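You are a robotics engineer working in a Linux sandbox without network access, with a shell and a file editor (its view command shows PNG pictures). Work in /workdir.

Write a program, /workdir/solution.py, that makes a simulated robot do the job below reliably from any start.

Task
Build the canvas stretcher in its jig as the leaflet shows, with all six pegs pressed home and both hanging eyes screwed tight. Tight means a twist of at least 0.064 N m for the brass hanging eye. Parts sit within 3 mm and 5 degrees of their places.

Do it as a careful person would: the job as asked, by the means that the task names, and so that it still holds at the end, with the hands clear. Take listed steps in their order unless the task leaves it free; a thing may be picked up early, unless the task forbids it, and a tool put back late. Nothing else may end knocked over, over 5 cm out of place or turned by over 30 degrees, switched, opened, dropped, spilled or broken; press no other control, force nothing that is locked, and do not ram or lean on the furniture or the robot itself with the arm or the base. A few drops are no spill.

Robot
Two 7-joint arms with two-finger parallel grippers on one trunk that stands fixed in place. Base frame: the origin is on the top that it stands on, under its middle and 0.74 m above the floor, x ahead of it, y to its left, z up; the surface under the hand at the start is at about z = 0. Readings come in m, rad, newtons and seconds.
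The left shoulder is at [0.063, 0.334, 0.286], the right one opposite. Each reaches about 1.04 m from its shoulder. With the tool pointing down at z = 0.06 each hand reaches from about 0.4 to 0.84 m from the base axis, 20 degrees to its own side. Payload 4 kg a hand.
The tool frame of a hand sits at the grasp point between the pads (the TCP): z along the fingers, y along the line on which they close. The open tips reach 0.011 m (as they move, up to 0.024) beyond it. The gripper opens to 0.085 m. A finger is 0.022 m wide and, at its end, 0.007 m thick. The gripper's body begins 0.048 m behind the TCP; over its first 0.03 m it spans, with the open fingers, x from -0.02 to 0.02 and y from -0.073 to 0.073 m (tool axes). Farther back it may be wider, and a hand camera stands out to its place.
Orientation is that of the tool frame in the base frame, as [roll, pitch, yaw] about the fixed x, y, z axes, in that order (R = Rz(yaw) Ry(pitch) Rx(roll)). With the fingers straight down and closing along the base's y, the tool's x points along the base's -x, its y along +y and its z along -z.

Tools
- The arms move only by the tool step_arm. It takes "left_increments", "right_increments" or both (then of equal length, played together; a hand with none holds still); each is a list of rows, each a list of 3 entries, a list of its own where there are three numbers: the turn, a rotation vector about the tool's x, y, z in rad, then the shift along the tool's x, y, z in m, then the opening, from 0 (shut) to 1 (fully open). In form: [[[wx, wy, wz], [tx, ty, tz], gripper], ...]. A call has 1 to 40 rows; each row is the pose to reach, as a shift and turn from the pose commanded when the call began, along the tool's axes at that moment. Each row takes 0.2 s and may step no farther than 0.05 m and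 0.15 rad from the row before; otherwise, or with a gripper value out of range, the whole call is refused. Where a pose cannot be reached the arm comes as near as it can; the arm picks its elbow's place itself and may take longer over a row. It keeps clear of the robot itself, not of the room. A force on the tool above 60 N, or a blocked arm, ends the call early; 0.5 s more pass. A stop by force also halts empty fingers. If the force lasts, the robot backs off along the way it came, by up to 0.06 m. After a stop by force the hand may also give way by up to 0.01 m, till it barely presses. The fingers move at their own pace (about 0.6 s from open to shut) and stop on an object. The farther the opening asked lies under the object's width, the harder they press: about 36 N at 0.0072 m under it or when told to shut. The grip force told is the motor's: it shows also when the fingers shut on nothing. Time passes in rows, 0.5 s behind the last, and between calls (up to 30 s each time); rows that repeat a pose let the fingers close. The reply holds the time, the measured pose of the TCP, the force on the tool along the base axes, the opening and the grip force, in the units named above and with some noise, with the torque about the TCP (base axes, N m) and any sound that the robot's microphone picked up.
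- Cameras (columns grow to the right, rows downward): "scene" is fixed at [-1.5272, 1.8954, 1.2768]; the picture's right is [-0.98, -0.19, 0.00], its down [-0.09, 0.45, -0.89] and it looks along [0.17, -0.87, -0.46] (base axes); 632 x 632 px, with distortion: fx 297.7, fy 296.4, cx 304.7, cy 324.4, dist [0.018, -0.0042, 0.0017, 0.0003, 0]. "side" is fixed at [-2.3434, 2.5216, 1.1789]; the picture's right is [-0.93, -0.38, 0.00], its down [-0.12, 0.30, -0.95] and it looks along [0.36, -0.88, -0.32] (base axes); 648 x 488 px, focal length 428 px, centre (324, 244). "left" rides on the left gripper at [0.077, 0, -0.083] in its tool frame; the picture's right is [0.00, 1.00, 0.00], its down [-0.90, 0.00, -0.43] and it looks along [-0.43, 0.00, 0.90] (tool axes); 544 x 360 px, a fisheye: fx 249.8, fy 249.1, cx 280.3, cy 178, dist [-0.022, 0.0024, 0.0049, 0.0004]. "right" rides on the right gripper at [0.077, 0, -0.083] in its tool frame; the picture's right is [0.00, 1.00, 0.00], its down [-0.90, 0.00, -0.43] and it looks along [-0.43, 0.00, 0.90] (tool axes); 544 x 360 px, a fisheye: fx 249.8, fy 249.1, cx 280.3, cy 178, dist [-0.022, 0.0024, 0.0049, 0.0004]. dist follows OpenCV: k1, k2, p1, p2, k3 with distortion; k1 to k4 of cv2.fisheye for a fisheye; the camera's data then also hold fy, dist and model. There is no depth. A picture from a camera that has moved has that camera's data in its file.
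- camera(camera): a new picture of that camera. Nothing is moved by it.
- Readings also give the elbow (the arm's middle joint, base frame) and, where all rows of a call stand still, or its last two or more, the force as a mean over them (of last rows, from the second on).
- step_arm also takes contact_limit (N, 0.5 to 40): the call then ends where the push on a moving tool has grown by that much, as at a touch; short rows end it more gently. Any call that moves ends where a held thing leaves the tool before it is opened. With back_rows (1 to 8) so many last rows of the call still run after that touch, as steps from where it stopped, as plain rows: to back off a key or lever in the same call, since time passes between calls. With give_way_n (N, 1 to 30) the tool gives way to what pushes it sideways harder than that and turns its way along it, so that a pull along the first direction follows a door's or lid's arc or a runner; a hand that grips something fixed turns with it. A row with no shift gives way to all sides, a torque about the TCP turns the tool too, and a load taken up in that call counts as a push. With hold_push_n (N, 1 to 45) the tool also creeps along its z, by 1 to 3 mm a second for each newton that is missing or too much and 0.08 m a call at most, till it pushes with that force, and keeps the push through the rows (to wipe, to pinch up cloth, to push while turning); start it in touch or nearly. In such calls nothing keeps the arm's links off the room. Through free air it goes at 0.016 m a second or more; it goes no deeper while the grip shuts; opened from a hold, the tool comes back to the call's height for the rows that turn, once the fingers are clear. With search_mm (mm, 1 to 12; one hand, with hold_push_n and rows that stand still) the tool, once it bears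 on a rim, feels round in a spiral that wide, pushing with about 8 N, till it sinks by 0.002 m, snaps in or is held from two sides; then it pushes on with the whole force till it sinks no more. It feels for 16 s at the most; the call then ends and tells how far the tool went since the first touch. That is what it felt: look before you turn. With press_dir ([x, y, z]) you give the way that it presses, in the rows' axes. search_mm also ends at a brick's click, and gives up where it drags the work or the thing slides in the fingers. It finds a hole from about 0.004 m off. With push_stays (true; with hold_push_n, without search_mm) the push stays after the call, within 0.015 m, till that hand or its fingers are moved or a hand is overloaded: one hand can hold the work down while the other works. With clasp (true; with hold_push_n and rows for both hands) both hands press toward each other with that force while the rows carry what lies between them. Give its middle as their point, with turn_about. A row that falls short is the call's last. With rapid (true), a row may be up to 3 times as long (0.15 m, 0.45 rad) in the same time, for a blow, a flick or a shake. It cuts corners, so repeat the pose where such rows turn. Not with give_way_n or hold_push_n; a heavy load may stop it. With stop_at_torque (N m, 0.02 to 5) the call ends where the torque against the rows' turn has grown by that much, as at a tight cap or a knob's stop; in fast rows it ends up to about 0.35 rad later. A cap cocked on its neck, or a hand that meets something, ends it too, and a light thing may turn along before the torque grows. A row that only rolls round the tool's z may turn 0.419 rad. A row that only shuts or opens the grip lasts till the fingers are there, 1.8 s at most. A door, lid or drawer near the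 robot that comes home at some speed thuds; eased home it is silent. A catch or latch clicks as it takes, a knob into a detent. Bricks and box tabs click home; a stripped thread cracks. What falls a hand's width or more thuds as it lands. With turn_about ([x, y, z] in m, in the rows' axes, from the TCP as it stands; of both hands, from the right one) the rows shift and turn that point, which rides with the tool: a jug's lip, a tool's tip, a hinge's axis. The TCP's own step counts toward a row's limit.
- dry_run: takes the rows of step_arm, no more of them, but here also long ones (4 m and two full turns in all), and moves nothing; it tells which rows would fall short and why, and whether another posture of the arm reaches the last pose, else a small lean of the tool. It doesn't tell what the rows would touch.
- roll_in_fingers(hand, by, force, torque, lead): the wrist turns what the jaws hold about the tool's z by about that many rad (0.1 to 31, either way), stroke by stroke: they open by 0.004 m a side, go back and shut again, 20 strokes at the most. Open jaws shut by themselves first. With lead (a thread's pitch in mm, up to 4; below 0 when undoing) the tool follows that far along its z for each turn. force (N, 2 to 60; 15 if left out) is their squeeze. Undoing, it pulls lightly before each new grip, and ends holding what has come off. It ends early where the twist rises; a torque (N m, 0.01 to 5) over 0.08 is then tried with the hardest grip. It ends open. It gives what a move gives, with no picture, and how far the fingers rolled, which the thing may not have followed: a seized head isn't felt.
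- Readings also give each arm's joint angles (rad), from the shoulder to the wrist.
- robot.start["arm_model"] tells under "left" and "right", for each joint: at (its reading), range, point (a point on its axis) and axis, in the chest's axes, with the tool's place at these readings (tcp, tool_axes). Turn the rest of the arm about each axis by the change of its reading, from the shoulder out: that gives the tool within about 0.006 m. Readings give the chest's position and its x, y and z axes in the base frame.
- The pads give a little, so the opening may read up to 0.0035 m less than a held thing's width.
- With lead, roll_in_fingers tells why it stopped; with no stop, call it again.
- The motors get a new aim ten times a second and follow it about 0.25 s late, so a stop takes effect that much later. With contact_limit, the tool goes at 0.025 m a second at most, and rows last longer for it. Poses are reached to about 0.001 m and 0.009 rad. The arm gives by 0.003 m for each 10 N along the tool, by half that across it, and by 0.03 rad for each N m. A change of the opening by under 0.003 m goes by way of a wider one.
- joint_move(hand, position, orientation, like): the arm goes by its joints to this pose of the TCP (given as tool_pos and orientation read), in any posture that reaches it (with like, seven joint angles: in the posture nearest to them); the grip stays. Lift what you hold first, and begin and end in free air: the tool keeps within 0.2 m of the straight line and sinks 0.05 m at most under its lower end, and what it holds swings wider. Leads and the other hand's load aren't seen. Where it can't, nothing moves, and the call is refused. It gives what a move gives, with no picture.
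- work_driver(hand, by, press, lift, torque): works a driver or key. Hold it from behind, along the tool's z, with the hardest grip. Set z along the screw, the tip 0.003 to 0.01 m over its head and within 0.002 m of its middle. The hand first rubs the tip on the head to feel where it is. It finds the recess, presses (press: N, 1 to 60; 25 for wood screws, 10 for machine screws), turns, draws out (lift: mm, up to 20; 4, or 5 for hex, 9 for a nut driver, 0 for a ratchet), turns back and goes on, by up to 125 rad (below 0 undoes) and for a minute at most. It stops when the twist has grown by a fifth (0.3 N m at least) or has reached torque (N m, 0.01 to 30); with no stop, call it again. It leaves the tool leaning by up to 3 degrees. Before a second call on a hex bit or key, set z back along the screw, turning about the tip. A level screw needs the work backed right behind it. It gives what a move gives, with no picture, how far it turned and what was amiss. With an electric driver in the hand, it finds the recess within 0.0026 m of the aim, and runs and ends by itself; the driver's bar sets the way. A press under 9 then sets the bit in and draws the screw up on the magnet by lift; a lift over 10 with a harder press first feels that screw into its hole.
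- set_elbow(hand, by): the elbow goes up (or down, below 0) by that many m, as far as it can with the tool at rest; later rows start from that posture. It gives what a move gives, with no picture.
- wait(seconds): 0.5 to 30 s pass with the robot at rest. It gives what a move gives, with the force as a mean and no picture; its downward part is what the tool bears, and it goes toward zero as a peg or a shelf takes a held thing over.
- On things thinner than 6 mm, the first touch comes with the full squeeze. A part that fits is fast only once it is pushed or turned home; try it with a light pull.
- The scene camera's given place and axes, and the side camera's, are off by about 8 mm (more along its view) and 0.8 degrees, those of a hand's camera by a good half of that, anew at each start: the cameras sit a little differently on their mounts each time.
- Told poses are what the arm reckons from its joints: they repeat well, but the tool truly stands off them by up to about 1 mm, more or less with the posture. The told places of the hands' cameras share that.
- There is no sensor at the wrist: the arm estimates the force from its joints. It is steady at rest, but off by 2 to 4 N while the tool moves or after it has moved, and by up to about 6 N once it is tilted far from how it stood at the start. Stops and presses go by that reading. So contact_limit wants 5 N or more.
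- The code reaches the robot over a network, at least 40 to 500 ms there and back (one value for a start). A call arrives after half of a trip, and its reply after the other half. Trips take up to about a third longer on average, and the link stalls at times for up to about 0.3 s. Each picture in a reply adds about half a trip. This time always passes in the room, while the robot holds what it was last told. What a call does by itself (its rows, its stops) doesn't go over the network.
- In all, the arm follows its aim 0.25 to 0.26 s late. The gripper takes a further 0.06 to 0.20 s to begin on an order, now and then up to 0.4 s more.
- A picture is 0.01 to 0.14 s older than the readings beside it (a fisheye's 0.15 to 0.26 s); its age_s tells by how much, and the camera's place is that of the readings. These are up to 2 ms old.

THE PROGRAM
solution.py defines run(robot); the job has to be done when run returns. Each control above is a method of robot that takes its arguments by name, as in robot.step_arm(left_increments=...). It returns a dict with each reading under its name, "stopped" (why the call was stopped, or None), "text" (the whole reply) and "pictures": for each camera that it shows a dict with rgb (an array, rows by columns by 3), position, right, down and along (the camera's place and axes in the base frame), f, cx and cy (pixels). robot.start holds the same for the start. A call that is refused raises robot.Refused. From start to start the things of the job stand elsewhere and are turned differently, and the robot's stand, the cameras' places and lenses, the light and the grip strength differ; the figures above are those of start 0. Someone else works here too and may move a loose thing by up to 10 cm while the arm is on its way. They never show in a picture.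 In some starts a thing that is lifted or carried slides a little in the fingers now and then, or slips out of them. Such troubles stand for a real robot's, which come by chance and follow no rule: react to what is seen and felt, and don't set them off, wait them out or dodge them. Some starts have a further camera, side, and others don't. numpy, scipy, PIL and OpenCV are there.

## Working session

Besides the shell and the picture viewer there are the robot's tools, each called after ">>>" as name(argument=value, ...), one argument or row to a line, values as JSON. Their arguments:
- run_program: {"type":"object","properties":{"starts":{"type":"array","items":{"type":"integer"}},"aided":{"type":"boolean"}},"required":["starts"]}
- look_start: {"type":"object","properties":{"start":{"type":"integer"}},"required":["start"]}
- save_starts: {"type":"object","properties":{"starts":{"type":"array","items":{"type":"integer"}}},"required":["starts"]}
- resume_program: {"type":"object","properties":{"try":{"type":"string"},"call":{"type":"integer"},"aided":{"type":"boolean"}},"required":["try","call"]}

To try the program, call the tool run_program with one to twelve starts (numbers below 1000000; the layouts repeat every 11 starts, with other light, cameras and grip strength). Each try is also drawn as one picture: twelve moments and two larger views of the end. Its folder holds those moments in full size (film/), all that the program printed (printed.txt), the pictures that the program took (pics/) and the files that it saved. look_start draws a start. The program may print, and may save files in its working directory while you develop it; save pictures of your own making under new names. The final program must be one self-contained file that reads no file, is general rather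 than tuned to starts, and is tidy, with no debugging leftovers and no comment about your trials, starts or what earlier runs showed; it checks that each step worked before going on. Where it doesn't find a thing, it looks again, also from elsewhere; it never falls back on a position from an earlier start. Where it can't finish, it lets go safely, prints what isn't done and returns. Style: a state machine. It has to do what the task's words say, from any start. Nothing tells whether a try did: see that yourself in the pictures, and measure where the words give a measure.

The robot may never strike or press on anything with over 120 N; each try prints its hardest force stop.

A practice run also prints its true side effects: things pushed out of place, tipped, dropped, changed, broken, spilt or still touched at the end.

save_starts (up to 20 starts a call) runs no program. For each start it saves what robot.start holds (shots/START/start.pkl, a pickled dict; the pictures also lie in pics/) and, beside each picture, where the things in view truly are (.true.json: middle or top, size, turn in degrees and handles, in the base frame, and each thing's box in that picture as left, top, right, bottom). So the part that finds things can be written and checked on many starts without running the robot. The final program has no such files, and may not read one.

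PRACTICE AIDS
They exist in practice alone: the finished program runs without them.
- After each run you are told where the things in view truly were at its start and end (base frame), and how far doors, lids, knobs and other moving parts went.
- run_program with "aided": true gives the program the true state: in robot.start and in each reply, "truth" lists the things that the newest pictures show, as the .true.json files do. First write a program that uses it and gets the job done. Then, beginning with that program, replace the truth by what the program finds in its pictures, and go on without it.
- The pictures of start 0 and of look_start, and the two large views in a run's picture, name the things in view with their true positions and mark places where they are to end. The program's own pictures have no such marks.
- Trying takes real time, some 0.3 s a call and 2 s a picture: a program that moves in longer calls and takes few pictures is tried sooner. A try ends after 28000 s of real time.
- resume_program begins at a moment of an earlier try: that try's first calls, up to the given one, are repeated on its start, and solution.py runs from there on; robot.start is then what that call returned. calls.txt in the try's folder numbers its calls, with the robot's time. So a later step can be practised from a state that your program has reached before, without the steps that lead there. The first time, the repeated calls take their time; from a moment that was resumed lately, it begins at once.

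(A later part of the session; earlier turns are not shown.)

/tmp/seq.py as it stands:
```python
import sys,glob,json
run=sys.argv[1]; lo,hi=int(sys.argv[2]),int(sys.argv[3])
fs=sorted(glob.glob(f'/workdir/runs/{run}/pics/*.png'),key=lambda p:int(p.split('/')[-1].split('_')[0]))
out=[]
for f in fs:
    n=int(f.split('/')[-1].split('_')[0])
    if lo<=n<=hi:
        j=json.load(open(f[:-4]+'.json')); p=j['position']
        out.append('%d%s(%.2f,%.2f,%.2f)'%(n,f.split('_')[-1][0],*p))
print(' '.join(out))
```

View /tmp/m.png

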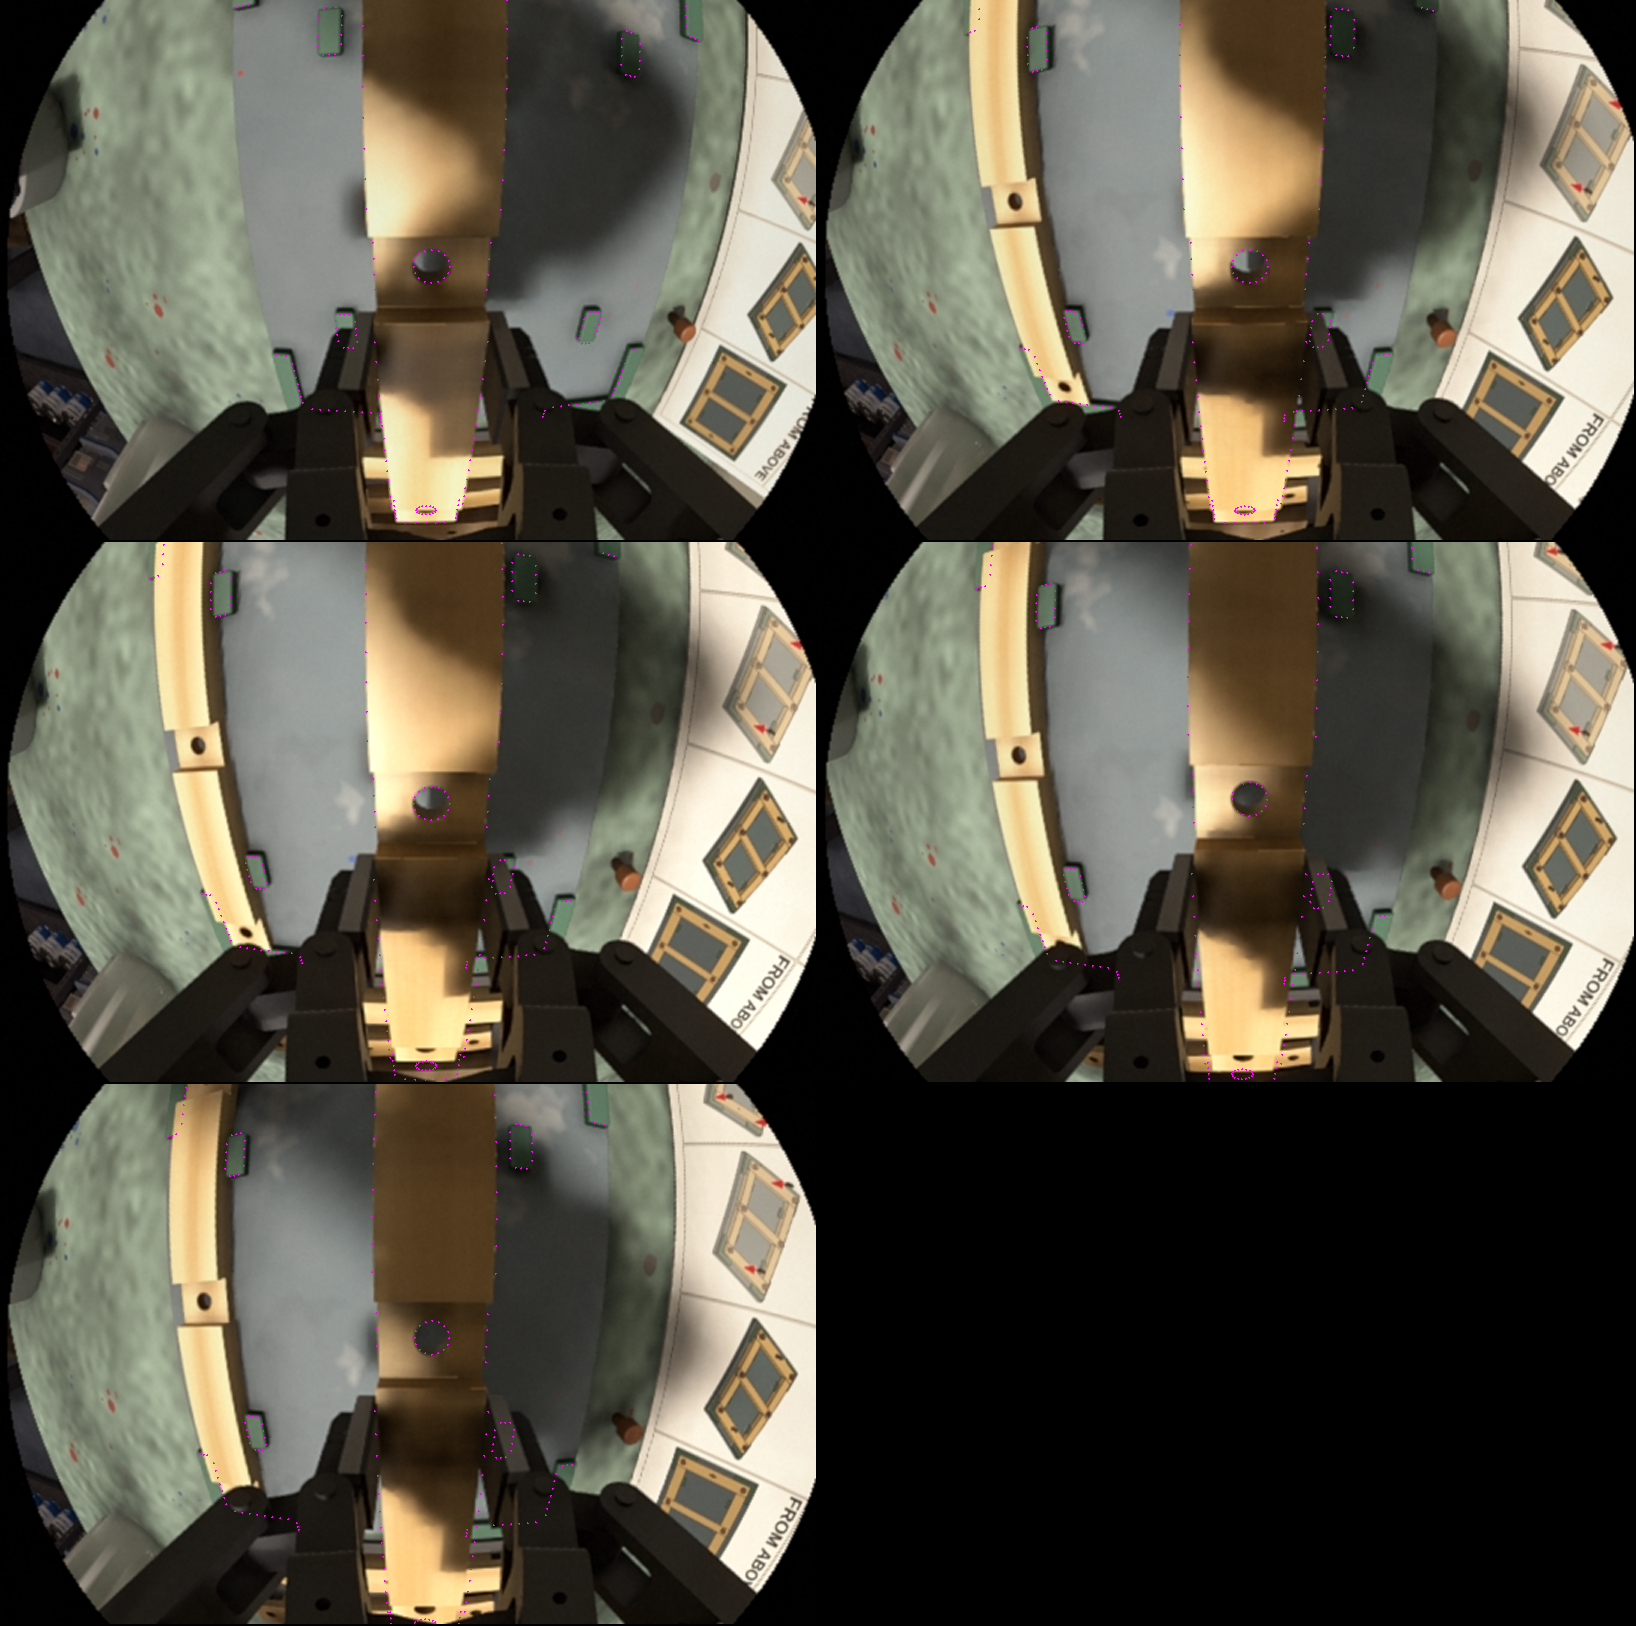

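```bash
cd /workdir && python3 /tmp/seq.py 032_start108 130 620; echo; python3 /tmp/seq.py 032_start107 100 420; echo;  python3 /tmp/seq.py 032_start103 560 900; echo; python3 /tmp/seq.py 032_start102 950 1300
```

```text
141r(0.35,-0.05,0.25) 146r(0.30,-0.29,0.17) 156r(0.30,-0.10,0.21) 166r(0.35,-0.33,0.25) 171l(0.40,0.19,0.17) 181l(0.46,-0.06,0.21) 190l(0.35,-0.19,0.25) 196r(0.21,-0.44,0.20) 199r(0.14,-0.51,0.19) 204r(0.17,-0.43,0.20) 215r(0.25,0.06,0.20) 229r(0.25,-0.00,0.19) 237r(0.53,-0.38,0.17) 241r(0.68,-0.45,0.19) 245r(0.66,-0.45,0.17) 256r(0.47,0.00,0.18) 270r(0.45,-0.00,0.19) 278r(0.37,-0.53,0.19) 281r(0.23,-0.62,0.19) 286r(0.23,-0.61,0.17) 295r(0.33,-0.07,0.18) 308r(0.33,-0.06,0.19) 315r(0.58,-0.38,0.20) 319r(0.46,-0.35,0.17) 323r(0.49,-0.35,0.17) 332r(0.38,-0.09,0.18) 345r(0.38,-0.10,0.20) 353r(0.28,-0.33,0.19) 357r(0.17,-0.44,0.19) 361r(0.22,-0.37,0.20) 371r(0.25,-0.20,0.21) 385r(0.21,-0.26,0.19) 393r(0.27,-0.53,0.20) 396r(0.15,-0.60,0.17) 400r(0.29,-0.56,0.18) 415r(0.53,-0.66,0.17) 418r(0.35,-0.66,0.17) 422r(0.35,-0.53,0.13) 437r(0.38,-0.50,0.28) 440r(0.49,-0.41,0.29) 443r(0.43,-0.30,0.29) 446r(0.23,-0.20,0.27) 450r(0.29,-0.48,0.24) 453r(0.21,-0.37,0.29) 456r(0.36,-0.42,0.30) 462l(0.23,-0.06,0.27) 465l(0.33,0.25,0.28) 469l(0.29,0.52,0.25) 472l(0.22,0.47,0.25) 475l(0.25,0.10,0.30) 478l(0.27,0.18,0.30) 483r(0.44,-0.24,0.19) 486r(0.56,-0.30,0.16) 490r(0.46,-0.14,0.13) 504r(0.56,-0.41,0.18) 508r(0.52,-0.26,0.18) 513r(0.44,-0.35,0.13) 524r(0.41,-0.26,0.18) 538r(0.38,-0.23,0.19) 545r(0.28,-0.52,0.19) 548r(0.40,-0.57,0.16) 552r(0.31,-0.62,0.13) 567r(0.21,-0.31,0.17) 570r(0.17,-0.24,0.17) 576r(0.17,-0.24,0.18) 579r(0.17,-0.38,0.18) 587r(0.27,-0.47,0.26) 590r(0.45,-0.44,0.29) 593r(0.47,-0.36,0.29) 596r(0.36,-0.20,0.29) 599r(0.31,-0.40,0.26) 602r(0.20,-0.41,0.28) 605r(0.31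,-0.48,0.30) 609r(0.28,-0.50,0.26) 612r(0.67,-0.51,0.30) 615r(0.53,-0.46,0.27) 619r(0.11,0.03,0.30)

109l(0.27,-0.06,0.25) 116r(0.25,-0.35,0.17) 121r(0.38,-0.50,0.28) 125r(0.49,-0.41,0.29) 128r(0.43,-0.30,0.29) 131r(0.24,-0.20,0.27) 135r(0.30,-0.48,0.24) 138r(0.21,-0.37,0.29) 142r(0.36,-0.42,0.30) 148l(0.23,-0.06,0.27) 152l(0.33,0.25,0.28) 156l(0.29,0.52,0.25) 159l(0.22,0.47,0.26) 162l(0.25,0.11,0.30) 166l(0.27,0.18,0.30) 172r(0.27,-0.29,0.17) 185r(0.27,-0.47,0.25) 188r(0.45,-0.44,0.29) 191r(0.47,-0.36,0.29) 195r(0.36,-0.20,0.29) 198r(0.31,-0.40,0.26) 201r(0.20,-0.42,0.28) 205r(0.31,-0.48,0.30) 208r(0.28,-0.50,0.26) 212r(0.62,-0.57,0.30) 215r(0.53,-0.46,0.27) 219r(0.11,0.03,0.30) 226l(0.26,0.03,0.29) 229l(0.34,0.31,0.29) 232l(0.39,0.41,0.29) 235l(0.28,0.35,0.29) 238l(0.28,0.04,0.30) 242l(0.29,0.21,0.30) 245l(0.45,0.29,0.25) 248l(0.47,0.34,0.25) 251l(0.40,0.02,0.27) 254l(0.28,-0.12,0.24) 261r(0.43,-0.34,0.17) 274r(0.33,-0.44,0.27) 277r(0.46,-0.54,0.27) 280r(0.42,-0.32,0.29) 283r(0.30,-0.20,0.29) 286r(0.30,-0.36,0.28) 289r(0.23,-0.40,0.29) 293r(0.30,-0.46,0.30) 296r(0.16,-0.54,0.30) 300r(0.67,-0.58,0.30) 303r(0.56,-0.37,0.23) 308r(0.09,-0.02,0.30) 313l(0.28,0.06,0.28) 316l(0.32,0.32,0.28) 319l(0.32,0.51,0.27) 322l(0.30,0.37,0.29) 326l(0.24,0.04,0.29) 329l(0.34,0.25,0.30) 332l(0.49,0.31,0.25) 335l(0.52,0.30,0.27) 338l(0.40,0.02,0.28) 341l(0.22,-0.09,0.24) 348r(0.28,-0.33,0.17) 357r(0.25,-0.02,0.21) 369r(0.30,0.21,0.25) 373r(0.41,-0.29,0.17) 382r(0.41,-0.10,0.21) 394r(0.31,-0.07,0.25) 399l(0.26,0.17,0.17) 410l(0.35,-0.06,0.21) 419l(0.30,0.07,0.25)

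571r(0.19,-0.24,0.19) 578r(0.35,-0.46,0.16) 581r(0.36,-0.62,0.18) 586r(0.37,-0.45,0.14) 597r(0.47,-0.26,0.19) 611r(0.38,-0.16,0.20) 618r(0.45,-0.41,0.16) 622r(0.41,-0.59,0.18) 626r(0.44,-0.45,0.17) 637r(0.52,-0.44,0.19) 641r(0.57,-0.57,0.16) 645r(0.60,-0.47,0.16) 656r(0.39,-0.05,0.20) 659r(0.39,0.03,0.19) 663r(0.33,0.13,0.20) 676r(0.28,0.08,0.20) 679r(0.43,0.07,0.20) 713r(0.45,-0.55,0.19) 716r(0.36,-0.46,0.16) 729r(0.33,-0.44,0.27) 732r(0.53,-0.51,0.29) 735r(0.42,-0.32,0.29) 738r(0.30,-0.20,0.29) 741r(0.30,-0.36,0.28) 744r(0.23,-0.40,0.29) 747r(0.30,-0.46,0.30) 750r(0.16,-0.54,0.30) 754r(0.67,-0.58,0.30) 757r(0.59,-0.43,0.27) 762r(0.09,-0.02,0.30) 767l(0.28,0.06,0.28) 770l(0.32,0.32,0.28) 773l(0.32,0.51,0.27) 776l(0.30,0.37,0.29) 779l(0.24,0.04,0.29) 782l(0.35,0.25,0.30) 785l(0.49,0.31,0.25) 788l(0.52,0.30,0.27) 791l(0.40,0.02,0.28) 794l(0.22,-0.09,0.24) 800r(0.50,-0.48,0.18) 803r(0.42,-0.62,0.18) 808r(0.57,-0.50,0.09) 819r(0.26,-0.51,0.25) 822r(0.52,-0.49,0.29) 825r(0.46,-0.31,0.29) 828r(0.30,-0.19,0.27) 831r(0.20,-0.30,0.30) 834r(0.21,-0.43,0.29) 837r(0.29,-0.42,0.30) 840r(0.31,-0.52,0.25) 844r(0.69,-0.48,0.29) 847r(0.63,-0.42,0.26) 851r(0.12,-0.01,0.30) 857l(0.28,0.03,0.27) 860l(0.41,0.25,0.30) 863l(0.43,0.49,0.27) 866l(0.23,0.29,0.30) 869l(0.23,0.09,0.30) 872l(0.32,0.22,0.30) 875l(0.46,0.31,0.25) 878l(0.52,0.35,0.26) 881l(0.40,0.07,0.28) 884l(0.24,-0.13,0.27) 890r(0.46,-0.46,0.18) 893r(0.47,-0.62,0.18) 898r(0.39,-0.45,0.13)

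951r(0.21,-0.43,0.29) 954r(0.29,-0.41,0.30) 957r(0.32,-0.52,0.25) 960r(0.69,-0.48,0.29) 964r(0.63,-0.42,0.26) 968r(0.12,-0.01,0.30) 975l(0.27,0.03,0.27) 978l(0.41,0.25,0.30) 981l(0.43,0.48,0.27) 984l(0.23,0.29,0.30) 987l(0.23,0.09,0.30) 990l(0.32,0.22,0.30) 993l(0.46,0.31,0.25) 996l(0.52,0.35,0.26) 999l(0.40,0.07,0.28) 1002l(0.24,-0.13,0.27) 1008r(0.42,-0.43,0.23) 1011r(0.48,-0.55,0.20) 1016r(0.42,-0.58,0.07) 1030r(0.38,-0.58,0.20) 1033r(0.46,-0.69,0.17) 1037r(0.33,-0.53,0.13) 1049r(0.47,-0.16,0.20) 1061r(0.38,-0.24,0.19) 1068r(0.25,-0.46,0.19) 1072r(0.22,-0.59,0.16) 1076r(0.32,-0.48,0.13) 1086r(0.57,-0.49,0.18) 1089r(0.44,-0.59,0.16) 1093r(0.41,-0.49,0.16) 1104r(0.39,-0.08,0.20) 1107r(0.39,-0.16,0.19) 1110r(0.42,0.06,0.20) 1123r(0.32,0.00,0.20) 1126r(0.39,0.14,0.19) 1167r(0.31,-0.53,0.16) 1171r(0.15,-0.52,0.18) 1175r(0.15,-0.49,0.17) 1186r(0.36,-0.43,0.28) 1189r(0.50,-0.44,0.28) 1192r(0.44,-0.34,0.30) 1195r(0.33,-0.22,0.29) 1198r(0.16,-0.22,0.29) 1201r(0.21,-0.35,0.26) 1204r(0.33,-0.49,0.29) 1207r(0.28,-0.46,0.26) 1210r(0.70,-0.48,0.29) 1213r(0.54,-0.43,0.27) 1217r(0.10,-0.03,0.30) 1224l(0.25,-0.00,0.29) 1227l(0.35,0.34,0.28) 1230l(0.30,0.49,0.27) 1233l(0.26,0.36,0.29) 1236l(0.27,0.12,0.30) 1239l(0.32,0.22,0.30) 1242l(0.49,0.30,0.25) 1245l(0.44,0.33,0.26) 1248l(0.39,-0.02,0.27) 1251l(0.25,-0.14,0.25) 1261r(0.21,-0.44,0.19) 1264r(0.27,-0.56,0.16) 1268r(0.30,-0.51,0.15) 1282r(0.47,-0.54,0.16) 1285r(0.38,-0.71,0.16) 1289r(0.46,-0.60,0.16) 1300r(0.39,-0.05,0.20)
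```

```bash
cd /workdir && md5sum solution.py /tmp/solution_031_final.py && wc -l solution.py && python3 -m py_compile solution.py && echo compiled && grep -nE "open\(|np\.load|pickle|imread|imwrite|truth|\.save\(" solution.py | head
```

```text
cc9537e36dbcc5773d7fe59737e7f586  solution.py
cc9537e36dbcc5773d7fe59737e7f586  /tmp/solution_031_final.py
2306 solution.py
compiled
```

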